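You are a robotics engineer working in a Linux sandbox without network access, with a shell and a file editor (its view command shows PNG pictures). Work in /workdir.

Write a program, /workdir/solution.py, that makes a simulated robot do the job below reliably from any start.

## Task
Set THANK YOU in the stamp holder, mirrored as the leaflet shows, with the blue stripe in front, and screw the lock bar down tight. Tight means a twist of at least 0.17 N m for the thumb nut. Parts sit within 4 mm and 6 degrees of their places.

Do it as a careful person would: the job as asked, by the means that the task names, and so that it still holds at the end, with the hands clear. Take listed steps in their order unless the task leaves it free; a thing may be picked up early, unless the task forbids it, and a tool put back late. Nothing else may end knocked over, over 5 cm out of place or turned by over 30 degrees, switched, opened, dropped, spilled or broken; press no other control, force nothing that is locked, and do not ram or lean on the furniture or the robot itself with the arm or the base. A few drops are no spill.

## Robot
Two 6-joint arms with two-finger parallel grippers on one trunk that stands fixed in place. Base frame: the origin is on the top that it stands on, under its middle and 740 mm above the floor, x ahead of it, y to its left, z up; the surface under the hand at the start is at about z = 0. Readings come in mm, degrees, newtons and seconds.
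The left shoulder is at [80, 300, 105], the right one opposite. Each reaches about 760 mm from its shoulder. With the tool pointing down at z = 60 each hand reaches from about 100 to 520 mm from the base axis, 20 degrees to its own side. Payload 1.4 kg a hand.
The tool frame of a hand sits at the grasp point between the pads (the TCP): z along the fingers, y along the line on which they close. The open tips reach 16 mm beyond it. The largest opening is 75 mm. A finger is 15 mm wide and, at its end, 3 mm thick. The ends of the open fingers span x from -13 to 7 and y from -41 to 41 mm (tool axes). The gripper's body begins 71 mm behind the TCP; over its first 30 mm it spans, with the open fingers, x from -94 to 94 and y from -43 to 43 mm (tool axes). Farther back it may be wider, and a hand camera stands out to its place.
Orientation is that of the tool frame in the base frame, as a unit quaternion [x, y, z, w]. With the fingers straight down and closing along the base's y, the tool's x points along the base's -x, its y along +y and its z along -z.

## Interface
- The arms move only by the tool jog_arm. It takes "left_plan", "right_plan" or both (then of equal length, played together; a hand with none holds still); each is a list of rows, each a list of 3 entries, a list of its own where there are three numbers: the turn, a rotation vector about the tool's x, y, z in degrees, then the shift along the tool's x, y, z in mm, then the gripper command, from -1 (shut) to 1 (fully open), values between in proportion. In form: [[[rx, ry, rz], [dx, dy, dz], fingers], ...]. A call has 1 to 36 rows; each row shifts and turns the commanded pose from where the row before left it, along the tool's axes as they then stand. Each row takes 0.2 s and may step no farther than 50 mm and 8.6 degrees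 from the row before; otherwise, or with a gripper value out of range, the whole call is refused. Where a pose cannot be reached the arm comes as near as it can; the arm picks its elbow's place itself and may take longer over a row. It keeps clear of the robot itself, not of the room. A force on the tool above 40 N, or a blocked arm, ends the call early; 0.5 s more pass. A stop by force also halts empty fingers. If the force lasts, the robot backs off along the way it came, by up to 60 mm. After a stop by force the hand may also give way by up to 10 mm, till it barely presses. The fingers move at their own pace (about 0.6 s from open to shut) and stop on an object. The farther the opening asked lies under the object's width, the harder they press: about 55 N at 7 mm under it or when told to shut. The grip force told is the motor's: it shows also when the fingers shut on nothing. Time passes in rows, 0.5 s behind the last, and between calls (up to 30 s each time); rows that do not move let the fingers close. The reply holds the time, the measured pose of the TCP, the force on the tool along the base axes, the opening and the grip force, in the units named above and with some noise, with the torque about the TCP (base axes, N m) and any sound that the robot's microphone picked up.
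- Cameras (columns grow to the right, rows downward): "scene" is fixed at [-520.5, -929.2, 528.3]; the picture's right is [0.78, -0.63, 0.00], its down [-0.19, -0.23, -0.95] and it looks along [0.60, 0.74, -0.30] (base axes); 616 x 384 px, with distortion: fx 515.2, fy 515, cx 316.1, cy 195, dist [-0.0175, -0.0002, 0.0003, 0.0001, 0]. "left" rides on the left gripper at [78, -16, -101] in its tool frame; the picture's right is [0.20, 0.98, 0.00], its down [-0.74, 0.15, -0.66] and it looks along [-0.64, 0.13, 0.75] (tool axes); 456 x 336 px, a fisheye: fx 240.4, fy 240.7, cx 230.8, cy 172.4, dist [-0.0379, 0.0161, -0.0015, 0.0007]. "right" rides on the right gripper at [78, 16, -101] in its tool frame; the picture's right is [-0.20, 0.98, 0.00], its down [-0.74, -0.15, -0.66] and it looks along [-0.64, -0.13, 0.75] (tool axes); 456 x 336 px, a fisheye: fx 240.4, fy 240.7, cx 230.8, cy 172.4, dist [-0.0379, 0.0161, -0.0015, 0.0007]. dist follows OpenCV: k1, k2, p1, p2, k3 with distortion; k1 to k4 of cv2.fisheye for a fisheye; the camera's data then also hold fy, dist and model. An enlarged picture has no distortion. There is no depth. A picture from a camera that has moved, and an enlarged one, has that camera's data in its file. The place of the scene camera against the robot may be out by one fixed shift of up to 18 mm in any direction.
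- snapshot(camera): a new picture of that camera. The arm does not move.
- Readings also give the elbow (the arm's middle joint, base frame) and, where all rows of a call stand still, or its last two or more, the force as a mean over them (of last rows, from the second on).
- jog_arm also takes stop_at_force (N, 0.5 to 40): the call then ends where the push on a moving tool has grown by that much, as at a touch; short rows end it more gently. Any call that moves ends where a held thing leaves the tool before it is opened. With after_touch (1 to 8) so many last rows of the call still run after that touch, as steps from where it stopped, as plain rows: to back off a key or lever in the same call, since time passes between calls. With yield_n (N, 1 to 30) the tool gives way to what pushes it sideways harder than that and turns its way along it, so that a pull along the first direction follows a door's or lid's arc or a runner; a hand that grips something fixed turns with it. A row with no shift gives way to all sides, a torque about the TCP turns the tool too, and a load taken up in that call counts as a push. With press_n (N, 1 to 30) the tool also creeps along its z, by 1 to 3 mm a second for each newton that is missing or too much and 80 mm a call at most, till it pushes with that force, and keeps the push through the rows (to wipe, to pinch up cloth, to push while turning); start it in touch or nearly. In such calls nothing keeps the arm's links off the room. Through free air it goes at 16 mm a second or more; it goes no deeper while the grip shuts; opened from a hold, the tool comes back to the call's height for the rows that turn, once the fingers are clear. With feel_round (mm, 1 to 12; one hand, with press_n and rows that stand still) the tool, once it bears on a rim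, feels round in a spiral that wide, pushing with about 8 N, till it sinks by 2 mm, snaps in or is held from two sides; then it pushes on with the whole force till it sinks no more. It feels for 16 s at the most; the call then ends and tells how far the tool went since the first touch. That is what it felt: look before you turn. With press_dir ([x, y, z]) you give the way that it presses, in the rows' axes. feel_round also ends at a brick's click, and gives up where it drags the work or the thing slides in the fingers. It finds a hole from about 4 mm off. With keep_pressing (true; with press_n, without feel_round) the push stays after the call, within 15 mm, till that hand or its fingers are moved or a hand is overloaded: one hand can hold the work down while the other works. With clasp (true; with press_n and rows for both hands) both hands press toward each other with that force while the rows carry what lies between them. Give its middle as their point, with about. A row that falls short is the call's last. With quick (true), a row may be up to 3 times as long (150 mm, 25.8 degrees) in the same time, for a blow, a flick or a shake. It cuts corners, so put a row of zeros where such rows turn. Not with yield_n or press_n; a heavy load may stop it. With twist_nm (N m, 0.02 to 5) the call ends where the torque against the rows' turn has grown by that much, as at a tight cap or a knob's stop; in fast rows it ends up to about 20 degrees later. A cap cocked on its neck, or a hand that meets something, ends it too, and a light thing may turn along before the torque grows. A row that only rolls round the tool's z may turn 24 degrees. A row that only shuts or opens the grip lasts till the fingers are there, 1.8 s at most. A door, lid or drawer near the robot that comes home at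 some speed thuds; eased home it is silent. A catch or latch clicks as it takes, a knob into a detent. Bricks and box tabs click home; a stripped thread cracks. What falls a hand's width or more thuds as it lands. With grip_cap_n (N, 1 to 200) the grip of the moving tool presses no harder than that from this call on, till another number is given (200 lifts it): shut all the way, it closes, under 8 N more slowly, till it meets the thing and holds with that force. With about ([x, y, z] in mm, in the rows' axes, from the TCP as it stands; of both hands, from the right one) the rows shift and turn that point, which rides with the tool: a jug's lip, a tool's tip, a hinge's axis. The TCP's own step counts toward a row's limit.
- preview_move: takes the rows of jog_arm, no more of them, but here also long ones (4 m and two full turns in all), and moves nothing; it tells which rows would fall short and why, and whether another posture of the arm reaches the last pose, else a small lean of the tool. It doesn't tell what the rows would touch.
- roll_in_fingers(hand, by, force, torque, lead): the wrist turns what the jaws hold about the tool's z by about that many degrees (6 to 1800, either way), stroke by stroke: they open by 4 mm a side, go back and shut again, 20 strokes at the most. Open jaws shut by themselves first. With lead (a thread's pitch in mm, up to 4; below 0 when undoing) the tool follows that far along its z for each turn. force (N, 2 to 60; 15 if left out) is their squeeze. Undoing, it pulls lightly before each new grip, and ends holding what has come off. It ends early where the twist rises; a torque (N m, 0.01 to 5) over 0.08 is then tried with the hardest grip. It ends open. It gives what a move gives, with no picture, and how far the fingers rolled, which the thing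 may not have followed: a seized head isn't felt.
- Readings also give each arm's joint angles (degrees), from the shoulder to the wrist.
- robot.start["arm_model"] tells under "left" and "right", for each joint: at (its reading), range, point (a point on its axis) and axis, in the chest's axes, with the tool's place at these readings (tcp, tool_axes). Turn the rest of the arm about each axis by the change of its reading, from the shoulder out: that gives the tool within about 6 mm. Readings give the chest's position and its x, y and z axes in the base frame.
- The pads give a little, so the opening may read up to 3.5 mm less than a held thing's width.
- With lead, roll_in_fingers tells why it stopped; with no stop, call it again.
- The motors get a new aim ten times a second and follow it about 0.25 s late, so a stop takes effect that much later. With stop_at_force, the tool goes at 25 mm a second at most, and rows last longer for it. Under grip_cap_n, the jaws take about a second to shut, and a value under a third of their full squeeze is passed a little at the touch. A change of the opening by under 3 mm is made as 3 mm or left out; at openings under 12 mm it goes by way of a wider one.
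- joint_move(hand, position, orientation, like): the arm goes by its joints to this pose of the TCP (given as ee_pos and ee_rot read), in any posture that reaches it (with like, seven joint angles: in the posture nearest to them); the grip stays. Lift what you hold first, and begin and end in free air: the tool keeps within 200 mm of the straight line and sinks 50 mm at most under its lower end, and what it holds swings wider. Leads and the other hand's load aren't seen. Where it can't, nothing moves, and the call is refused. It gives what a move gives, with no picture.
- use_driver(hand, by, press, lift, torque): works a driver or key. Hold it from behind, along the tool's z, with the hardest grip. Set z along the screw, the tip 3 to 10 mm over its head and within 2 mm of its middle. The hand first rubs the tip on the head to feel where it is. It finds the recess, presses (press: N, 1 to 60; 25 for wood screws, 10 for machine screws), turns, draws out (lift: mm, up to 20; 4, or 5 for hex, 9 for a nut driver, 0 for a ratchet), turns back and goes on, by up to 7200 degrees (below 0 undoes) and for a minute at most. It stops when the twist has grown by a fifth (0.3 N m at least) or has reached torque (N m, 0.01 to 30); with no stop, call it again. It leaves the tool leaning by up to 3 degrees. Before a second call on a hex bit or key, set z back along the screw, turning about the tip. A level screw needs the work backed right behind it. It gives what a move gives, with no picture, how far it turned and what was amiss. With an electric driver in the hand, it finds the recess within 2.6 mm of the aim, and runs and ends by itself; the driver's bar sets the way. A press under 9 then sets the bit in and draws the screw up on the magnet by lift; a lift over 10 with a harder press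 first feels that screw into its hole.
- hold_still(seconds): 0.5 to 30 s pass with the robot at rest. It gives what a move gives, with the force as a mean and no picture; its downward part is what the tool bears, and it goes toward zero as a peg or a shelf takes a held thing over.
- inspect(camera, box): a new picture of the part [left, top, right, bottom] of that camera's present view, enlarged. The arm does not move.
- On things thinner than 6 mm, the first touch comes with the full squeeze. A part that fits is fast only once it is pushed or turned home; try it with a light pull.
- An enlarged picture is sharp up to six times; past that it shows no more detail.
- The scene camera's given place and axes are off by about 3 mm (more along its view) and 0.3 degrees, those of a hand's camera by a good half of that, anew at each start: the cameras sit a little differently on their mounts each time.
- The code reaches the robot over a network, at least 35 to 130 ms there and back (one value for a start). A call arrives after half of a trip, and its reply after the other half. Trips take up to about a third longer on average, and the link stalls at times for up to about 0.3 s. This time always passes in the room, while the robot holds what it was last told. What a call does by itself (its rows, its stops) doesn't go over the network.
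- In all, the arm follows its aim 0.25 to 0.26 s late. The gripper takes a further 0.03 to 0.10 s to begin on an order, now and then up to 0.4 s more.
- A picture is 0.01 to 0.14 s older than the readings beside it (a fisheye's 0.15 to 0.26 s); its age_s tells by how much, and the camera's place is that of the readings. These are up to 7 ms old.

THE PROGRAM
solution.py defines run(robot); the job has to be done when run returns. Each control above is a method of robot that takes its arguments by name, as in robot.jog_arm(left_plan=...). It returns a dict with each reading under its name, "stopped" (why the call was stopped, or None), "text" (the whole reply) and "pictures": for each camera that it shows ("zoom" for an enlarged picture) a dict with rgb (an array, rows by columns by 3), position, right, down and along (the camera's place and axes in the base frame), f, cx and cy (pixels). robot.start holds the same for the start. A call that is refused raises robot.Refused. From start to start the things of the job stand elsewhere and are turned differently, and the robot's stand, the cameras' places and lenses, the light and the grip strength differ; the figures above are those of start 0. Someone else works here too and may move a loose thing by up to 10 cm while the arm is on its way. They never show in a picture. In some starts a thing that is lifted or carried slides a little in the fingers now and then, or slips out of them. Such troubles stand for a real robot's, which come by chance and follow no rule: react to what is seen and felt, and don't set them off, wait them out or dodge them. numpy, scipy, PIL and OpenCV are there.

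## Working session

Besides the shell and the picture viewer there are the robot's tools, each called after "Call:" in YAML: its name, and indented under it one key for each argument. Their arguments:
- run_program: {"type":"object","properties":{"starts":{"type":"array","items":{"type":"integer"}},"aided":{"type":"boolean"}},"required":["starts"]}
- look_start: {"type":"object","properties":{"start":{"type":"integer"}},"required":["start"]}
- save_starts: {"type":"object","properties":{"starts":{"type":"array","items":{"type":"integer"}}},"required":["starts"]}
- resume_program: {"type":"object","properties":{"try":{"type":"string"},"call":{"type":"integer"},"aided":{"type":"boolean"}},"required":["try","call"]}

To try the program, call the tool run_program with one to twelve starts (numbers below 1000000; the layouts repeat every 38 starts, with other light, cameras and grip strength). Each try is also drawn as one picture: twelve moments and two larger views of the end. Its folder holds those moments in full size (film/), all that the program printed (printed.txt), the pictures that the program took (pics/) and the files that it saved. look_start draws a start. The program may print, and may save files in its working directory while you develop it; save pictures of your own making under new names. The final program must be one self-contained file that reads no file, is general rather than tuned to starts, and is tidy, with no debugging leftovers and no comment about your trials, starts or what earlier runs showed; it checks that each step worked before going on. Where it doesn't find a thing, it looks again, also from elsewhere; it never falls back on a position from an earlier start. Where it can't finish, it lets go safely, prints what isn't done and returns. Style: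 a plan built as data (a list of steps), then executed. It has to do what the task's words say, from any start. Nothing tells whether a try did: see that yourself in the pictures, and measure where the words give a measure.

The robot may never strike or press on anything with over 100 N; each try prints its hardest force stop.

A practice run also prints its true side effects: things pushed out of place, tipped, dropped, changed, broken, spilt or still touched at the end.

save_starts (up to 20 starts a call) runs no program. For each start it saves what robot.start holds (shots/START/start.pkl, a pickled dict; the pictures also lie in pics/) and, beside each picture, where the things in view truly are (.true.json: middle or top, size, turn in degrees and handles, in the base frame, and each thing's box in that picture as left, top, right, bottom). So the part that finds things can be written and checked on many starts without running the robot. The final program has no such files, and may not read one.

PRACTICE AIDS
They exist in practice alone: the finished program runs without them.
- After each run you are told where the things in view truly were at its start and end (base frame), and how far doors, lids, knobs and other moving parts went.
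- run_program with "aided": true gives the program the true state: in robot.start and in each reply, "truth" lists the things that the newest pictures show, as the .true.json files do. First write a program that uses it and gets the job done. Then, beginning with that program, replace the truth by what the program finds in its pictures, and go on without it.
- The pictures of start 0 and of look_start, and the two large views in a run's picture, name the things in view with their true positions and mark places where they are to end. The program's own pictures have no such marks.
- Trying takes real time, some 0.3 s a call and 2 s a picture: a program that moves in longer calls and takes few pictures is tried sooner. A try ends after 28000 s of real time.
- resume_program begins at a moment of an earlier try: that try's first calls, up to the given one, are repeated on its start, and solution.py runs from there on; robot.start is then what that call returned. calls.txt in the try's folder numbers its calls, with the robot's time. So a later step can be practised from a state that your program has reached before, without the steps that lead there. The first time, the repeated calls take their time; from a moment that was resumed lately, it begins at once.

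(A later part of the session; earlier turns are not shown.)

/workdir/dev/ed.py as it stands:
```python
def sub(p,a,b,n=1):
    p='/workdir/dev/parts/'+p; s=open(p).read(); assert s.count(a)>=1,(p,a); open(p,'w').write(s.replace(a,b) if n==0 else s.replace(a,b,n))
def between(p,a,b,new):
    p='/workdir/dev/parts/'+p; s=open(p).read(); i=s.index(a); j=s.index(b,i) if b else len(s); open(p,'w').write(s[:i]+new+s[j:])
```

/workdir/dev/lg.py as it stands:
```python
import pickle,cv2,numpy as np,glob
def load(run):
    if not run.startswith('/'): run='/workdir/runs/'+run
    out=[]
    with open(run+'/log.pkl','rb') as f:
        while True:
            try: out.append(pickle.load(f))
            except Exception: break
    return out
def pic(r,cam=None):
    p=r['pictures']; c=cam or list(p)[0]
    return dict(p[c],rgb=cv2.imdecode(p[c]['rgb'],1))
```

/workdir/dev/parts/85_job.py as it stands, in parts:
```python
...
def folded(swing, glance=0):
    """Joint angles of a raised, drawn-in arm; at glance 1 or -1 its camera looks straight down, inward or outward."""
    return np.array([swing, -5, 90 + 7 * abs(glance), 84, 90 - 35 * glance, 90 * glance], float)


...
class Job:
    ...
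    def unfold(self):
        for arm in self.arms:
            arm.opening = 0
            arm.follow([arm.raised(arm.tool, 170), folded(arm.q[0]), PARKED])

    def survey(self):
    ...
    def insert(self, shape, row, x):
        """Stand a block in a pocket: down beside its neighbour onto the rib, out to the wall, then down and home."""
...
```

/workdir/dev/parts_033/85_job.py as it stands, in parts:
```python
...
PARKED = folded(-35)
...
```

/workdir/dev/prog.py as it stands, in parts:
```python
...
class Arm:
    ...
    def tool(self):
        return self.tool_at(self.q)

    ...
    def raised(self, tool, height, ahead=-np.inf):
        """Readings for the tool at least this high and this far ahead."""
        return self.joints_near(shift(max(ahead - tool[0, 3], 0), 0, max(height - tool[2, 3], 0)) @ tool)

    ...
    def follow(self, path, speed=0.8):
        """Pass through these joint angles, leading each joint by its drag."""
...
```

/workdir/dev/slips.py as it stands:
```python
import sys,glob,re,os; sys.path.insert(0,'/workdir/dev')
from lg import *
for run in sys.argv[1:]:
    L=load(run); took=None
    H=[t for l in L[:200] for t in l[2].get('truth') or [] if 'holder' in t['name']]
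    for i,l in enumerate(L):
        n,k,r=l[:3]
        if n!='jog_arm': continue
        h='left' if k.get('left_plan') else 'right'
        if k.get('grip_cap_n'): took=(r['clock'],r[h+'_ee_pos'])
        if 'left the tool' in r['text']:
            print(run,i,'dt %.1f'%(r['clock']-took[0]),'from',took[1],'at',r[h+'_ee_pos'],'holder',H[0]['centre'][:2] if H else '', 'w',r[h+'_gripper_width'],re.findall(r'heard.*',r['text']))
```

```bash
cd /workdir && F='^ *[0-9]+ +[0-9]+ +(holder|load|at|measure|slid|find_holder|twist|part|took|blocks|stroke)'; grep -v -E "$F" runs/040_start41/out.txt | cut -c1-150 | uniq | sed -n 5,32p; grep -n -i "thud" runs/040_start41/out.txt runs/040_start41/calls.txt | head; python - <<'E'
import cv2,numpy as np,glob
fs=sorted(glob.glob('/workdir/runs/040_start41/film/*')); print([f.split('/')[-1] for f in fs])
ims=[cv2.imread(f)[130:400,340:640] for f in fs]
cv2.imwrite('/tmp/a.png',np.vstack([np.hstack(ims[:6]),np.hstack(ims[6:])]))
E
```

```text
 147  160 ===== set T
 147  160 move T left turn 0 lean 10 sway 0 (422 10 -111) -> (328 67 -90) effort 0.0 last
 182  227 ===== set H
 182  227 move H left turn 0 lean 10 sway 0 (451 381 101) -> (328 87 -90) effort 0.0 last
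 212  284 ===== set A
 212  284 move A right turn 180 lean 30 sway 0 (524 -129 -158) -> (235 0 -150) effort 8.7 DETOUR
   #229 jog_arm: stopped in row 8 (right hand): the held thing left the tool; the commanded pose is now the measured one
set A: stopped in row 8 (right hand): the held thing left the tool; the commanded pose is now the measured one
 229  322 RECOVER
 231  324 SEARCH A [ 520.2 -131.2]
 233  324   fallen fallen block 20 (482 -150 -155) 0.63 1.00 z-1.2
 233  324 move fallen block right turn 180 lean 34 sway 0 (483 -150 -155) -> (460 -225 -60) effort 1.9 last
 237  328   fallen fallen block 20 (482 -149 -155) 0.66 1.00 z-1.2
 254  361  set down (460 -225 -60) tilt 74
 254  361 SEARCH A [ 460. -225.]
 256  361 move A right turn 180 lean 20 sway 0 (453 -210 -60) -> (329 107 -90) effort 2.9 last
 284  411 ===== set N
 284  411 move N left turn 0 lean 10 sway 0 (247 301 51) -> (329 127 -90) effort 0.0 last
 318  477 ===== set K
 318  477 move K left turn 0 lean 10 sway 0 (409 149 -45) -> (329 147 -90) effort 0.0 last
 349  530 ===== set Y
 349  530 move Y right turn 180 lean 10 sway 0 (151 58 151) -> (286 92 -90) effort 0.0 last
 383  593 ===== set O
 383  593 move O left turn 180 lean -20 sway 0 (228 249 174) -> (286 112 -90) effort 1.4 last
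   #402 jog_arm: stopped in row 15 (left hand): the held thing left the tool; the commanded pose is now the measured one
set O: stopped in row 15 (left hand): the held thing left the tool; the commanded pose is now the measured one
 402  627 RECOVER
 404  629 SEARCH O [281.4 125.7]
['00_0s.png', '01_52s.png', '02_105s.png', '03_169s.png', '04_271s.png', '05_428s.png', '06_593s.png', '07_775s.png', '08_956s.png', '09_1180s.png', '10_1458s.png', '11_1766s.png']
```

View /tmp/a.png

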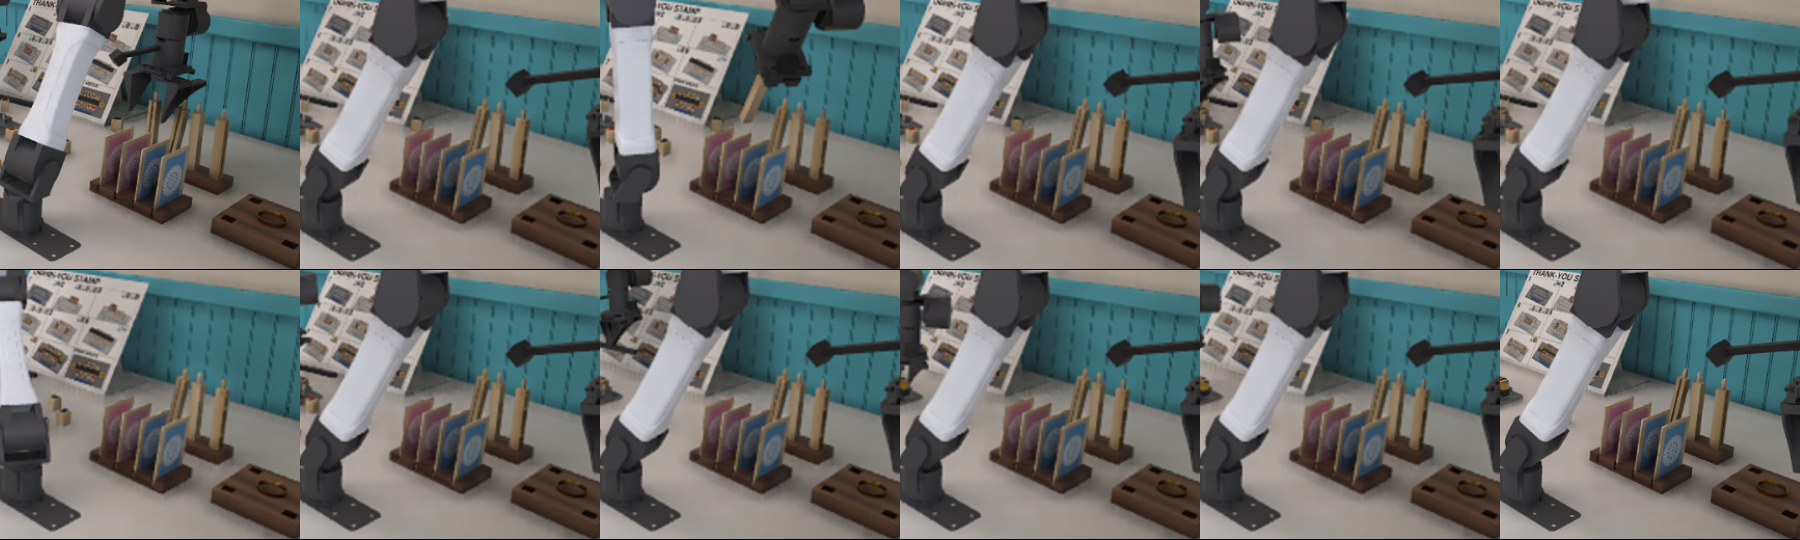

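```bash
cd /workdir && python - <<'E'
import sys; sys.path.insert(0,'/workdir/dev')
from ed import *
sub('85_job.py','''            arm.opening = 0
            arm.follow([arm.raised(arm.tool, 170), folded(arm.q[0]), PARKED])
''','''            arm.follow([arm.raised(arm.tool, z) for z in np.linspace(arm.tool[2, 3], TALLEST + 40, 5)[1:]], .3)
            arm.opening = 0
            arm.follow([folded(arm.q[0]), PARKED])
''')
E
python dev/slips.py $(ls runs | grep -E "^0(28|30|33|35|36|37|38|39|40)_") 2>&1 | cut -c1-190; F='^ *[0-9]+ +[0-9]+ +(holder|load|at|measure|slid|find_holder|twist|part|took|blocks|stroke)'; grep -v -E "$F" runs/040_start41/out.txt | cut -c1-150 | uniq | sed -n 33,44p;  grep -v -E "$F" runs/040_start45/out.txt | cut -c1-150 | uniq | sed -n 5,22p
```

```text
028_start13 124 dt 7.5 from [246.5, 62.2, 33.5] at [305.0, -81.3, 92.9] holder [352.0, 47.0] w 0.0 []
030_start21 710 dt 3.7 from [287.1, -106.3, 54.5] at [270.9, -111.1, 57.2] holder [286.0, -40.0] w 0.0 []
030_start21 729 dt 4.6 from [287.7, -107.6, 53.3] at [269.2, -107.8, 57.4] holder [286.0, -40.0] w 0.0 []
030_start21 742 dt 4.6 from [287.3, -107.1, 54.1] at [269.1, -107.9, 57.3] holder [286.0, -40.0] w 0.0 []
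030_start21 755 dt 3.0 from [287.9, -108.6, 53.4] at [272.4, -116.8, 56.5] holder [286.0, -40.0] w 0.0 []
033_start31 2978 dt 2.3 from [252.1, -28.2, 27.5] at [254.1, -28.2, 82.1] holder [331.0, 37.0] w 0.0 []
036_start10 2298 dt 13.5 from [321.0, -290.6, 32.4] at [372.2, -224.6, 66.5] holder [333.0, -20.0] w 0.0 []
036_start3 282 dt 10.3 from [251.5, 296.3, 34.3] at [291.1, 227.2, 104.8] holder [309.0, 106.0] w 0.0 []
036_start31 448 dt 2.5 from [373.1, 205.4, 34.7] at [373.2, 206.0, 92.9] holder [331.0, 37.0] w 0.0 []
036_start4 466 dt 7.6 from [394.5, 303.4, 37.3] at [395.2, 294.2, 222.0] holder [294.0, 5.0] w 0.0 ['heard: thud']
036_start9 224 dt 7.6 from [146.2, -123.3, 42.4] at [153.4, -123.7, 223.1] holder [261.0, 19.0] w 0.0 ['heard: thud']
037_start26 860 dt 2.0 from [408.3, -180.9, 26.2] at [409.0, -182.1, 76.7] holder [278.0, 41.0] w 0.0 []
037_start31 663 dt 2.1 from [472.7, 33.0, 21.7] at [472.8, 29.8, 63.1] holder [331.0, 37.0] w 0.0 []
037_start31 684 dt 2.1 from [471.3, 33.2, 25.0] at [473.3, 31.7, 69.4] holder [331.0, 37.0] w 0.0 []
038_start18 638 dt 2.1 from [435.3, -46.8, 30.9] at [435.8, -48.2, 73.0] holder [315.0, 69.0] w 0.0 []
039_start1 352 dt 2.5 from [320.1, 182.0, 33.7] at [319.6, 183.7, 95.2] holder [368.0, 20.0] w 0.0 []
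039_start10 425 dt 2.3 from [239.7, -226.0, 30.1] at [242.1, -225.5, 89.7] holder [333.0, -20.0] w 0.0 []
039_start7 582 dt 2.0 from [252.6, -126.3, 24.1] at [253.4, -127.1, 71.7] holder [339.0, -2.0] w 0.0 []
040_start20 562 dt 5.9 from [455.8, 31.8, 25.9] at [363.2, 39.0, 85.8] holder [363.0, 42.0] w 0.0 []
040_start41 229 dt 2.2 from [517.4, -132.1, 41.8] at [518.5, -133.4, 93.3] holder [309.0, 106.0] w 0.0 []
040_start41 402 dt 9.4 from [235.9, 243.1, 32.9] at [285.6, 121.7, 127.2] holder [309.0, 106.0] w 0.0 []
040_start45 153 dt 2.0 from [424.8, -149.0, 31.2] at [425.9, -150.1, 77.7] holder [339.0, -2.0] w 0.0 []
 410  635   fallen fallen block 20 (290 252 -62) 0.50 1.00 z1.2
 410  635 move fallen block left turn 0 lean 0 sway 0 (290 252 -62) -> (385 200 90) effort 0.0 DETOUR
 415  640   fallen fallen block 20 (290 253 -63) 0.58 1.00 z1.2
 432  674  set down (385 200 90) tilt 0
 432  674 move fallen block left turn 0 lean -34 sway 0 (384 199 90) -> (385 200 -90) effort 1.8 last
 438  680   fallen fallen block 20 (384 198 90) 0.51 1.00 z5.2
 457  717  set down (385 200 -90) tilt 74
 457  717 SEARCH O [385. 200.]
 459  717 move O left turn 0 lean 10 sway 0 (385 213 89) -> (286 112 -90) effort 0.0 last
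 488  773 ===== set U
 488  773 move U left turn 0 lean 20 sway 0 (365 -73 -93) -> (286 132 -90) effort 0.2 last
 517  822 ===== set the right heart
 139  162 ===== set T
 139  162 move T right turn 180 lean 30 sway 0 (423 -152 -177) -> (356 -48 -97) effort 4.3 last
   #153 jog_arm: stopped in row 7 (right hand): the held thing left the tool; the commanded pose is now the measured one
set T: stopped in row 7 (right hand): the held thing left the tool; the commanded pose is now the measured one
 153  190 RECOVER
 158  197 SEARCH T [ 424.9 -151.7]
 160  197   fallen fallen block 20 (450 -151 4) 0.57 1.00 z0.4
 160  197 move fallen block right turn 0 lean 40 sway 0 (450 -151 4) -> (185 -25 60) effort 3.4 DETOUR
 165  203   fallen fallen block 20 (450 -150 4) 0.59 1.00 z0.4
 183  236  set down (185 -25 60) tilt 0
 183  236 move fallen block left turn 180 lean 34 sway 0 (186 -23 60) -> (260 100 0) effort 1.8 last
 191  253   fallen fallen block 20 (184 -24 59) 0.60 1.00 z-1.9
 208  287  set down (260 100 0) tilt 74
 208  287 SEARCH T [260. 100.]
 210  287 move T right turn 180 lean 10 sway 0 (247 99 169) -> (356 -48 -97) effort 0.0 last
 250  371 ===== set H
 250  371 move H left turn 0 lean 10 sway 0 (449 130 -113) -> (359 -27 -97) effort 0.1 last
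 283  434 ===== set A
```

```bash
cd /workdir
sed -n 1,193p dev/parts/40_find.py
```

```text
# ---------------------------------------------------------- finding things

GLYPH_TURNS = np.arange(0, 360, 10)


def peaks_of(plan, image, least, spacing):
    """Rows and columns of an image's peaks, the highest first."""
    found = np.argwhere((image > least) & (image == cv2.dilate(image, plan.disc(spacing))) & plan.seen)
    return sorted(map(tuple, found), key=lambda index: -image[index])


def holder_guesses(view, centre, half):
    """Where the holder would stand, for each blue stripe in view."""
    plan = Plan(view, centre, half, FLOOR, 1.0)
    bluer, cooler = plan.blue - plan.green, -plan.warmth
    mask = (bluer > plan.level(bluer) + .22) & (cooler > plan.level(cooler) + .5)
    guesses = []
    for points in plan.blobs(mask, 200, 1300):
        place, length, width = strip_of(points)
        if 55 < length < 105 and width < 16:
            guesses += [place @ flat(0, 0, turn) @ shift(y=-HOLDER.stripe_middle) for turn in (0, 180)]
    return guesses


def bar_guesses(view, centre, half):
    """Where dark strips of the bar's size lie."""
    plan = Plan(view, centre, half, BAR.high[2] / 2, 1.5)
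    dark = cv2.morphologyEx(plan.red, cv2.MORPH_BLACKHAT, np.ones((25, 25), np.uint8))
    guesses = []
    for least in (.5, .8):
        mask = cv2.morphologyEx((dark > least).astype(np.uint8), cv2.MORPH_OPEN, plan.disc(5)) > 0
        for place, length, width in map(strip_of, plan.blobs(mask, 1800, 6500)):
            if 148 < length < 190 and width < 38 and all(apart(place, other) > 15 for other in guesses):
                guesses.append(place)
    return guesses


def nut_guesses(view, centre, half):
    """Where plain brass discs with a dark hole lie."""
    plan = Plan(view, centre, half, NUT.high[2], 1.0)
    yellow = plan.green - plan.blue
    brass = cv2.morphologyEx(yellow - plan.level(yellow), cv2.MORPH_CLOSE, plan.disc(5))
    dark = cv2.morphologyEx(plan.red, cv2.MORPH_BLACKHAT, plan.disc(5))
    hole = cv2.GaussianBlur(dark, (0, 0), 1.5)
    rim = plan.disc(10) - np.pad(plan.disc(5), 5)
    hole -= 4 * cv2.filter2D(dark, -1, rim / rim.sum())
    hole *= cv2.erode(brass, plan.disc(8)) > .2
    return [flat(*plan.points[index][:2], 0) for index in peaks_of(plan, hole, .12, 10)[:6]]


def brass_spots(view, centre, half, known):
    """Middles of the patches of brass of a nut's size, but for those in the known shapes and poses."""
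    plan = Plan(view, centre, half, 10, 1.0)
    yellow = plan.green - plan.blue
    brass = ((yellow > plan.level(yellow) + .35) & ~plan.covered_by(known)).astype(np.uint8)
    return [points.mean(0) for points in plan.blobs(cv2.morphologyEx(brass, cv2.MORPH_OPEN, plan.disc(3)) > 0, 200, 1100)]


@functools.lru_cache(12)
def glyph_patterns(smear):
    """The top of every block at every turn, a millimetre to the pixel; smear is the relief's shift in the view."""
    grid = np.dstack(np.meshgrid(*[np.arange(-15.25, 15.5, .5)] * 2))
    rotations = np.array([rot_z(turn)[:2, :2] for turn in GLYPH_TURNS])[:, None]

    def coarse(mask):
        return mask.reshape(-1, 31, 2, 31, 2).mean((2, 4), dtype=np.float32).reshape(-1, 31 * 31)

    faces = coarse((abs(grid @ rotations) < (9.5, 11.5)).all(-1))
    layers = [(grid - share * np.array(smear)) @ rotations for share in (0, .5, 1)]
    patterns = np.array([coarse(~np.any([block.inked(layer) for layer in layers], 0)) for block in BLOCKS.values()])
    patterns -= (patterns * faces).sum(-1, keepdims=True) / faces.sum(-1, keepdims=True)
    return faces, patterns * faces / np.sqrt((patterns ** 2 * faces).sum(-1, keepdims=True))


def guess_block(view, point):
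    """The standing block whose top fits best near a point: its shape, its place and how well it fits."""
    plan = Plan(view, point, 20.5, Block.high[2], .5)
    eye = view.camera()[:3, 3]
    faces, patterns = glyph_patterns(tuple(np.round((point - eye[:2]) * 3 / (eye[2] - plan.z))))
    patch = cv2.resize(plan.green - plan.green.mean(), (41, 41), interpolation=cv2.INTER_AREA)
    windows = np.lib.stride_tricks.sliding_window_view(patch, (31, 31)).reshape(121, -1).T
    contrast = np.sqrt(np.maximum(faces @ windows ** 2 - (faces @ windows) ** 2 / faces.sum(1, keepdims=True), 1))
    match = patterns @ windows / contrast
    if np.percentile(plan.red - plan.green, 97) < np.median(plan.red - plan.green) + .4:
        match[list(BLOCKS).index("heart")] = 0
    kind, turn, offset = np.unravel_index(match.argmax(), match.shape)
    place = flat(*(point + np.array(divmod(offset, 11))[::-1] - 5.25), GLYPH_TURNS[turn])
    return list(BLOCKS.values())[kind], place, match.max()


def block_guesses(view, centre, half):
    """Shape and place for each glyph on wood."""
    plan = Plan(view, centre, half, Block.high[2] + 1.5, 1.0)
    ink = cv2.morphologyEx(plan.green, cv2.MORPH_BLACKHAT, np.ones((19, 19), np.uint8))
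    wood = cv2.blur((plan.warmth > plan.level(plan.warmth) + .2).astype(np.float32), (27, 27))
    ink = cv2.GaussianBlur(np.minimum(ink, .8) * plan.seen, (0, 0), 5) * (wood > .2)
    guesses = [guess_block(view, plan.points[index][:2]) for index in peaks_of(plan, ink, .14, 9)[:25]]
    return [(shape, place) for shape, place, match in guesses if match > .7]


def read_glyph(view, place):
    """Which block has this pose in the camera's axes: how alike it looks, its shape and its turn against the pose."""
    grid = np.dstack(np.meshgrid(np.arange(-9, 9.1, .5), np.arange(-11, 11.1, .5), Block.high[2]))
    pixels, eye = view.pixels(apply(place, grid)), inv(place)[:3, 3]
    free = view.shows(pixels)
    if free.mean() < .8:
        return 0.0, None, 0
    red, green, blue = np.moveaxis(sample(view.rgb, pixels), -1, 0)
    woody = np.log(green / blue) + .25 * np.log(green)
    run = (eye[:2] - grid[..., :2]) / (eye[2] - Block.high[2])
    readings = []
    for block, turn in itertools.product(BLOCKS.values(), (0, 180)):
        ink = np.any([block.inked((grid[..., :2] + h * run) @ rot_z(turn)[:2, :2]) for h in range(4)], 0)
        pattern = cv2.GaussianBlur((~ink).astype(np.float32), (0, 0), 1.6)
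        is_red = np.median((red / green)[ink]) > 1.5 * np.median((red / green)[~ink])
        if is_red == (block.name == "heart"):
            readings.append((np.corrcoef(pattern[free], woody[free])[0, 1], block, turn))
    return max(readings, key=lambda reading: reading[0], default=(0.0, None, 0))


def blocks_in(view, centre, half):
    """Shape and sight of each block that stands in this square of the table."""
    to_camera, found = inv(view.camera()), []
    for shape, place in block_guesses(view, centre, half):
        sight = fit_shape(view, shape, to_camera @ place, 4, (2, 2, 5, 3, 3, 3))
        likeness, read, turn = read_glyph(view, sight.pose)
        if likeness > .7 and (read is not shape or turn):
            shape, sight = read, fit_shape(view, read, sight.pose @ flat(0, 0, turn), 2, (2, 2, 3, 2, 2, 2))
        if likeness > .7 and sight.score > .4:
            found.append((shape, sight))
    return found


def nuts_in(view, centre, half):
    """Shape and sight of each nut in this square of the table, where all are known to be upright."""
    sights = [fit_shape(view, NUT, inv(view.camera()) @ place, 4, (2, 2, 5, 3, 3, 3)) for place in nut_guesses(view, centre, half)]
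    return [(NUT, sight) for sight in sights if sight.score > .45 and sight.shown > .6]


def way_up(view, place):
    """Whether a brass disc with this pose shows a nut's plain top or its boss: the shape that it has then, or None."""
    radius, angle = np.meshgrid(np.arange(4.5, 10.6, .5), np.radians(np.arange(0, 360, 5)))
    pixels = view.pixels(apply(place, np.dstack([radius * np.cos(angle), radius * np.sin(angle), np.full_like(angle, NUT.high[2])])))
    light = ndimage.uniform_filter1d(np.log(sample(view.rgb, pixels)[..., :2].sum(2)), 7, axis=0, mode="wrap")
    eye = inv(place)[:3, 3]
    if view.shows(pixels).mean() < .95 or norm(eye[:2]) < .2 * eye[2]:
        return None
    return NUT if np.percentile(np.ptp(light, axis=1), 80) < .18 else NUT_ON_HEAD


def any_nuts_in(view, centre, half, known):
    """Shape and sight of each nut, however it lies, but for those in the known shapes and poses."""
    def fitted(shape, place):
        return fit_shape(view, shape, inv(view.camera()) @ place, 5, (1, 1, 15, 4, 4, 2))

    found = []
    for spot in brass_spots(view, centre, half, known)[:4]:
        sight = fitted(NUT, flat(*spot, 0))
        on_rim = max((fitted(NUT_ON_RIM, flat(*spot, yaw) @ shift(2.5)) for yaw in range(0, 360, 30)), key=lambda s: s.score)
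        shape, sight = (NUT_ON_RIM, on_rim) if on_rim.score > sight.score else (way_up(view, sight.pose), sight)
        if shape is NUT_ON_HEAD:
            sight = fitted(shape, flat(*spot, 0))
        if shape and sight.score > .48 and sight.shown > .6:
            found.append((shape, sight))
    return found


def shades_in(view, shape, place, low, high):
    """The brightness at points of a box in a fallen block's axes, as far as they can be seen."""
    points = np.stack(np.meshgrid(*map(np.linspace, low, high, (8, 8, 8))), -1).reshape(-1, 3)
    pixels = view.pixels(apply(place, points))
    seen = view.shows(pixels) & ~hidden(points, inv(place)[:3, 3], [box(shape.low, shape.high, inset=.1)])
    return sample(view.rgb, pixels)[seen, 1]


def fallen_blocks_in(view, centre, half, known):
    """Shape and sight of each plain wooden box of a block's size, but for those in the known shapes and poses."""
    plan, to_camera = Plan(view, centre, half, 14, 1.0), inv(view.camera())
    wood = (plan.warmth > plan.level(plan.warmth) + .2) & ~plan.covered_by(known)
    found = []
    for points in plan.blobs(cv2.morphologyEx(wood.astype(np.uint8), cv2.MORPH_OPEN, plan.disc(4)) > 0, 400, 2200)[:4]:
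        fits = [(shape, fit_shape(view, shape, to_camera @ flat(*points.mean(0), yaw), 7, (1, 1, 15, 5, 5, 2)))
                for shape in FALLEN_BLOCKS for yaw in range(0, 180, 30)]
        shape, sight = max(fits, key=lambda fit: fit[1].score * np.sqrt(fit[1].shown))
        x, y, z = shape.high
        top = shades_in(view, shape, sight.pose, (2 - x, 2 - y, z), (x - 2, y - 2, z))
        if sight.score > .42 and sight.shown > .55 and len(top) > 300 and np.percentile(top, 6) > .56 * np.percentile(top, 90):
            end = max((sight.pose, sight.pose @ flat(0, 0, 180)), key=lambda end: (
                (shades_in(view, shape, end, (x + .3, 3 - y, 3), (x + 2.7, y - 3, z - 3)) < .5 * np.median(top)) - .15).sum())
            found.append((shape, fit_shape(view, shape, end, 2, (2, 2, 3, 2, 2, 2))))
    return found
```

```bash
cd /workdir && sed -n 20,256p dev/parts/20_view.py; sed -n 1,48p dev/parts/30_shapes.py
```

```text
    angle = angle * (1 + sum(k * angle ** (2 * i + 2) for i, k in enumerate(picture["dist"])))
    return points[..., :2] * (angle / radius)[..., None] * (picture["f"], picture["fy"]) + centre


def sample(image, pixels, smooth=cv2.INTER_LINEAR):
    grid = pixels.reshape(-1, pixels.shape[-2], 2).astype(np.float32)
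    values = cv2.remap(image, grid, None, smooth, borderMode=cv2.BORDER_REPLICATE)
    return values.reshape(pixels.shape[:-1] + image.shape[2:])


class View:
    """A picture of a hand's camera; camera() gives the best known pose that it was taken from."""

    def __init__(self, picture, camera, tool, width):
        self.picture, self.camera, self.tool, self.width = picture, camera, tool, width
        self.f = picture["f"]
        self.size = np.array(picture["rgb"].shape[1::-1])
        self.rgb = cv2.GaussianBlur(picture["rgb"].astype(np.float32), (0, 0), 0.7) + 8
        self.grain = 2.5 * np.median(abs(np.log(self.rgb[2:, :, 1] / self.rgb[:-2, :, 1])))
        self.hand = self.hand_mask(2.5, 2.5)

    def pixels(self, points):
        return project(self.picture, points)

    def fill(self, mask, points):
        """Mark the outline of a convex body given in the camera's axes."""
        outline = np.clip(self.pixels(points), -5000, 5000).round().astype(np.int32)
        cv2.fillConvexPoly(mask, cv2.convexHull(outline), 1)

    def blank(self):
        return np.zeros(self.size[::-1], np.uint8)

    def hand_mask(self, margin, inward):
        mask = self.blank()
        for side, sections in itertools.product((-1, 1), zip(FINGER, FINGER[1:])):
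            self.fill(mask, apply(self.tool, [[x, side * (self.width / 2 + y), z + margin]
                                              for z, back, front, thick in sections
                                              for x in (back - margin, front + margin)
                                              for y in (-inward, thick + margin)]))
        self.fill(mask, apply(self.tool, PALM))
        return mask

    def shows(self, pixels):
        index = np.clip(pixels.round().astype(int), 0, self.size - 1)
        return (pixels > 2).all(-1) & (pixels < self.size - 3).all(-1) & (self.hand[index[..., 1], index[..., 0]] == 0)


class Plan:
    """A square of a level plane as one view shows it, redrawn from straight above."""

    def __init__(self, view, centre, half, z, step):
        self.view, self.z, self.step, self.origin = view, z, step, np.array(centre[:2]) - half
        ticks = np.arange(0, 2 * half, step)
        x, y = np.meshgrid(self.origin[0] + ticks, self.origin[1] + ticks)
        self.points = np.dstack([x, y, np.full_like(x, z)])
        self.pixels = view.pixels(apply(inv(view.camera()), self.points))
        self.seen = view.shows(self.pixels)
        self.red, self.green, self.blue = np.moveaxis(np.log(sample(view.rgb, self.pixels)), -1, 0)
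        self.warmth = self.red - self.blue

    def level(self, image, share=50):
        return np.percentile(image[self.seen], share) if self.seen.any() else 0.0

    def covered_by(self, things):
        """Where the view shows one of these things, each given by its shape and its pose in the camera's axes."""
        mask = self.view.blank()
        for shape, place in things:
            if place[2, 3] > 20:
                self.view.fill(mask, bounds(shape, place, 4))
        return sample(mask, self.pixels) > 0

    def disc(self, radius):
        return cv2.getStructuringElement(cv2.MORPH_ELLIPSE, (2 * round(radius / self.step) + 1,) * 2)

    def blobs(self, mask, least, most):
        """The points of each connected part of a mask whose area lies between these bounds."""
        count, labels, stats, _ = cv2.connectedComponentsWithStats((mask & self.seen).astype(np.uint8))
        return [self.points[labels == k][:, :2] for k in range(1, count)
                if least < stats[k, cv2.CC_STAT_AREA] * self.step ** 2 < most]


def strip_of(points):
    """Pose, length and width of the narrowest rectangle round level points."""
    (x, y), (a, b), angle = cv2.minAreaRect(points.astype(np.float32))
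    return flat(x, y, angle if a > b else angle + 90), max(a, b), min(a, b)


# ------------------------------------------------- fitting shapes to edges

# How the logarithms of red, green and blue change across an edge, going outward; the last entry
# is 1 where the change may have either sign.
PLATE, BLUE, RIM = (2.3, .3, -1.7, 0), (.5, .1, -.5, 0), (.33, .34, .33, 0)
WOOD, BRASS, INK, FOLD = (-1, 0, 1, 0), (-.5, 0, .5, 0), (0, .5, 0, 0), (.33, .34, .33, 1)


def edge_points(points, along, outward, look):
    """One row for each point of an edge: place, direction, outward direction and look."""
    return np.hstack([points] + [np.broadcast_to(part, (len(points), np.shape(part)[-1])) for part in (along, outward, look)])


def straight_edge(a, b, outward, look, step, trim=1.2):
    a, b = np.array(a, float), np.array(b, float)
    length = norm(b - a)
    along = (b - a) / length
    return edge_points(a + np.linspace(trim, length - trim, max(3, int(length / step)))[:, None] * along, along, outward, look)


def box_edges(low, high, eye, outline, fold, steps, chamfer=0.0):
    """The edges of a box that can be seen from eye; its top edges may have a chamfer."""
    ends, edges = np.array([low, high], float), []
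    for axis, first, second in itertools.product(range(3), (0, 1), (0, 1)):
        i, j = (axis + 1) % 3, (axis + 2) % 3
        a, faces = ends[0].copy(), np.eye(3)[[i, j]] * [[2 * first - 1], [2 * second - 1]]
        a[[i, j]] = ends[first, i], ends[second, j]
        run, step = (ends[1] - ends[0]) * np.eye(3)[axis], steps[axis]
        facing = faces @ (eye - a) / norm(eye - a)
        lines = a - faces * (chamfer if faces[:, 2].max() > 0 else 0)
        if facing.min() <= 0 < facing.max():
            a = lines[abs(facing).argmax()]
            edges.append(straight_edge(a, a + run, faces.sum(0), outline, step))
        elif facing.min() > 0.15 and fold:
            edges += [straight_edge(b, b + run, faces.sum(0), fold, 2 * step) for b in lines]
    return edges


def round_edge(centre, radius, outward, look, count):
    angles = np.linspace(0, 2 * np.pi, count, endpoint=False)
    radial = np.c_[np.cos(angles), np.sin(angles), np.zeros(count)]
    return edge_points(centre + radius * radial, np.cross((0, 0, 1), radial), outward * radial, look)


def drum_edges(radius, heights, eye, outline, count):
    """The edges of an upright cylinder that can be seen from eye."""
    sides = np.outer((-1, 1), np.cross((0, 0, 1), eye)) / (norm(eye[:2]) + 1e-9)
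    edges = [straight_edge(radius * side + (0, 0, heights[0]), radius * side + (0, 0, heights[1]), side, outline, 2)
             for side in sides if norm(eye[:2]) > abs(eye[2])]
    for z, up in zip(heights, (-1, 1)):
        ring = round_edge((0, 0, z), radius, 1, outline, count)
        flank, face = ((eye - ring[:, :3]) * ring[:, 6:9]).sum(1) > 0, up * (eye[2] - z) > 0
        ring[:, 8], ring[flank & face, 9:] = up, FOLD
        edges.append(ring[flank | face])
    return edges


def hidden(points, eye, boxes):
    """Which points have one of the boxes (pose, low corner, high corner) between them and the eye."""
    result = np.zeros(len(points), bool)
    for place, low, high in boxes:
        start = apply(inv(place), points)
        ray = apply(inv(place), eye) - start + 1e-9
        a, b = (low - start) / ray, (high - start) / ray
        result |= np.maximum(np.minimum(a, b).max(1), 0) < np.minimum(np.maximum(a, b).min(1), 1)
    return result


def search_edges(view, place, edges, reach):
    """Look across each edge point.

    Gives how far off the likeliest edges lie and how clear they are, how a turn and shift of the
    shape would move the point across, and whether it is in view. Offsets count in pixels at the
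    depth of the shape's origin.
    """
    local = apply(place, edges[:, :3])
    depth = np.maximum(local[:, 2:], 10)
    stride = np.clip(place[2, 3] / depth, .7, 2.5)
    pixels = view.pixels(local)
    along, outward = (view.pixels(local + .1 * edges[:, k:k + 3] @ place[:3, :3].T) - pixels for k in (3, 6))
    along /= norm(along, 1)[:, None] + 1e-9
    normal = along[:, ::-1] * (1, -1)
    normal *= np.sign((outward * normal).sum(1) + 1e-12)[:, None]
    offsets = np.arange(-2 * reach - 3, 2 * reach + 4) / 2
    grid = pixels[:, None] + offsets[:, None] * (stride * normal)[:, None]
    profile = sum(sample(view.rgb, grid + k * along[:, None], cv2.INTER_CUBIC) for k in (-2, 0, 2)) / 3
    level = ndimage.uniform_filter1d(profile, 25, axis=1, mode="nearest")[:, 2:-2]
    response = np.einsum("nkc,nc->nk", (profile[:, 4:] - profile[:, :-4]) / level, edges[:, 9:12])
    response = np.where(edges[:, 12:] > 0, abs(response), response)
    free = view.shows(grid[:, 2:-2])
    in_view = free[:, free.shape[1] // 2] & (local[:, 2] > 10)
    before, middle, after = response[:, :-2], response[:, 1:-1], response[:, 2:]
    peaks = np.where((middle >= before) & (middle > after) & free[:, :-2] & free[:, 2:], middle, 0)
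    offsets = offsets[3:-3] + np.clip((before - after) / np.minimum(before - 2 * middle + after, -1e-9) / 4, -.5, .5)
    best = np.arange(len(edges))[:, None], np.argsort(-peaks)[:, :4]
    strength = np.maximum(peaks[best] - view.grain, 0) * in_view[:, None]
    slope = np.c_[normal, -(normal * local[:, :2]).sum(1, keepdims=True) / depth] * view.f / depth / stride @ place[:3, :3]
    return offsets[best], strength / (strength + .06), np.c_[np.radians(np.cross(edges[:, :3], slope)), slope], in_view


@dataclass
class Sight:
    """A shape as one view shows it."""
    pose: np.ndarray        # in the camera's axes
    cov: np.ndarray         # of a turn and a shift in the shape's own axes
    score: float            # how well its edges in view were found, from 0 to 1
    shown: float            # share of its edges that are in view
    surprise: float = 0.0


def fit_once(view, shape, start, guess, reach, prior, covers, random):
    place = start
    scale = view.f / max(guess[2, 3], 50)
    slack = max(.8, shape.rough * scale)
    for pixels, count in zip(np.geomspace(max(reach * scale, 3 * slack), 3 * slack, 4), (64, 32, 12, 1)):
        edges = shape.edges(inv(place)[:3, 3])
        total = len(edges)
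        edges = edges[~hidden(apply(place, edges[:, :3]), np.zeros(3), covers)]
        if len(edges) < 10:
            return Sight(guess, np.eye(6), 0.0, 0.0)
        offsets, clarity, slope, in_view = search_edges(view, place, edges, round(pixels))
        squares = (slope[:, :, None] * slope[:, None]).reshape(-1, 36)
        drift = to_vector(inv(guess) @ place)
        tries = random.multivariate_normal(np.zeros(6), np.linalg.inv(
            (in_view @ squares).reshape(6, 6) * 24 / (in_view.sum() + 1) / pixels ** 2 + prior), count)
        tries[0] = 0
        for width in np.geomspace(max(pixels / 5, slack), max(pixels / 15, slack), 6):
            miss = offsets - (tries @ slope.T)[..., None]
            match = clarity * np.exp(-.5 * (miss / width) ** 2)
            miss, match = np.take_along_axis(miss, match.argmax(2)[..., None], 2)[..., 0], match.max(2)
            info = (match @ squares).reshape(-1, 6, 6) / width ** 2
            pull = (match * miss) @ slope / width ** 2 - (drift + tries) @ prior
            tries += np.linalg.solve(info + prior, pull[..., None])[..., 0]
        best = (match.sum(1) - ((drift + tries) ** 2 @ prior).sum(1)).argmax()
        place = place @ from_vector(tries[best])
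    ray = np.r_[0, 0, 0, inv(place)[:3, 3] * shape.depth_error]
    cov = (np.linalg.inv(info[best] / 2 + np.eye(6) * 1e-6) + np.outer(ray, ray)
           + np.diag(np.r_[shape.turn_error, .14, .14, .14] ** 2))
    return Sight(place, cov, match[best].sum() / max(in_view.sum(), 10), in_view.sum() / total)


def fit_shape(view, shape, guess, reach, spread, covers=(), starts=1):
    """Fit a shape, guessed in the camera's axes and up to reach mm off; covers are boxes that may hide it."""
    random = np.random.default_rng(0)
    prior = np.diag(1 / np.array(spread, float) ** 2)
    best = fit_once(view, shape, guess, guess, reach, prior, covers, random)
    for k in range(1, starts):
        start = (guess if k % 2 else best.pose) @ from_vector(random.normal(size=6) * spread / 2)
        best = max(best, fit_once(view, shape, start, guess, reach, prior, covers, random), key=lambda s: s.score * s.shown)
    return best
# ------------------------------------------------------- the things' shapes

# The holder's origin is on the table under the middle of its rib; x runs along the rib, and the
# blue stripe lies toward -y.
FLOOR, RIB_TOP, WALL_TOP = 12.0, 17.85, 22.65
POCKET_END, POCKET_INNER, POCKET_MIDDLE, POCKET_OUTER = 51.1, 9.0, 21.53, 34.07
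LAST_LANE = 38.7     # a block passes the end wall safely with its middle no farther out
STUD_X, STUD_TOP = 70.0, 42.0
SWEPT_RADIUS = 113.0  # the holder needs this much room to turn
FRONT_YAW = -90.0     # the turn at which its stripe is toward the robot
THREAD_TOP, PITCH = 36.0, 1.0   # a nut drops onto its stud till its foot is this high
NUT_SEAT = 29.85      # and is screwed down to this height


def box(low, high, place=np.eye(4), inset=0.0):
    return place, np.minimum(low, high) + inset, np.maximum(low, high) - inset


class Holder:
    rough, depth_error, turn_error = .2, .001, (.1, .1, .1)
    low, high = (-90, -51.8, 2), (90, 44.85, FLOOR)
    stripe_middle = -46.5
    parts = ([box(low, high, inset=.25), box((-82.7, -POCKET_INNER, 0), (82.7, POCKET_INNER, RIB_TOP), inset=.25)]
             + [box((-57, s * POCKET_OUTER, 0), (57, s * 39.8, WALL_TOP), inset=.25) for s in (-1, 1)]
             + [box((t * POCKET_END, s * POCKET_INNER, 0), (t * 57, s * 39.8, WALL_TOP), inset=.25)
                for s in (-1, 1) for t in (-1, 1)]
             + [box((s * STUD_X - 5, -5, 0), (s * STUD_X + 5, 5, STUD_TOP)) for s in (-1, 1)])

    def __init__(self):
        step, (x, front, back, z) = 4, (40.05, -50.45, -42.6, 12.7)
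        end, inner, outer, top = POCKET_END, POCKET_INNER, POCKET_OUTER, WALL_TOP
        lines = [((-x, front, z), (x, front, z), (0, -1, 0), BLUE), ((-x, back, z), (x, back, z), (0, 1, 0), BLUE)]
        for s in (-1, 1):
            lines += [((s * x, front, z), (s * x, back, z), (s, 0, 0), BLUE),
                      ((-end, s * outer, top), (end, s * outer, top), (0, s, 0), RIM),
                      ((-57, s * 39.8, top), (57, s * 39.8, top), (0, -s, 0), FOLD),
                      ((-82.7, s * inner, RIB_TOP), (82.7, s * inner, RIB_TOP), (0, -s, 0), RIM),
                      ((s * 82.7, -inner, RIB_TOP), (s * 82.7, inner, RIB_TOP), (-s, 0, 0), FOLD)]
            for t in (-1, 1):
                lines += [((t * end, s * inner, top), (t * end, s * outer, top), (t, 0, 0), RIM),
                          ((t * 57, s * inner, top), (t * 57, s * 39.8, top), (-t, 0, 0), FOLD)]
        self.lines = np.vstack([straight_edge(*line, step) for line in lines])

    def edges(self, eye):
        edges = np.vstack(box_edges(self.low, self.high, eye, PLATE, FOLD, (4, 4, 4)) + [self.lines])
        return edges[~hidden(edges[:, :3], eye, self.parts)]
```

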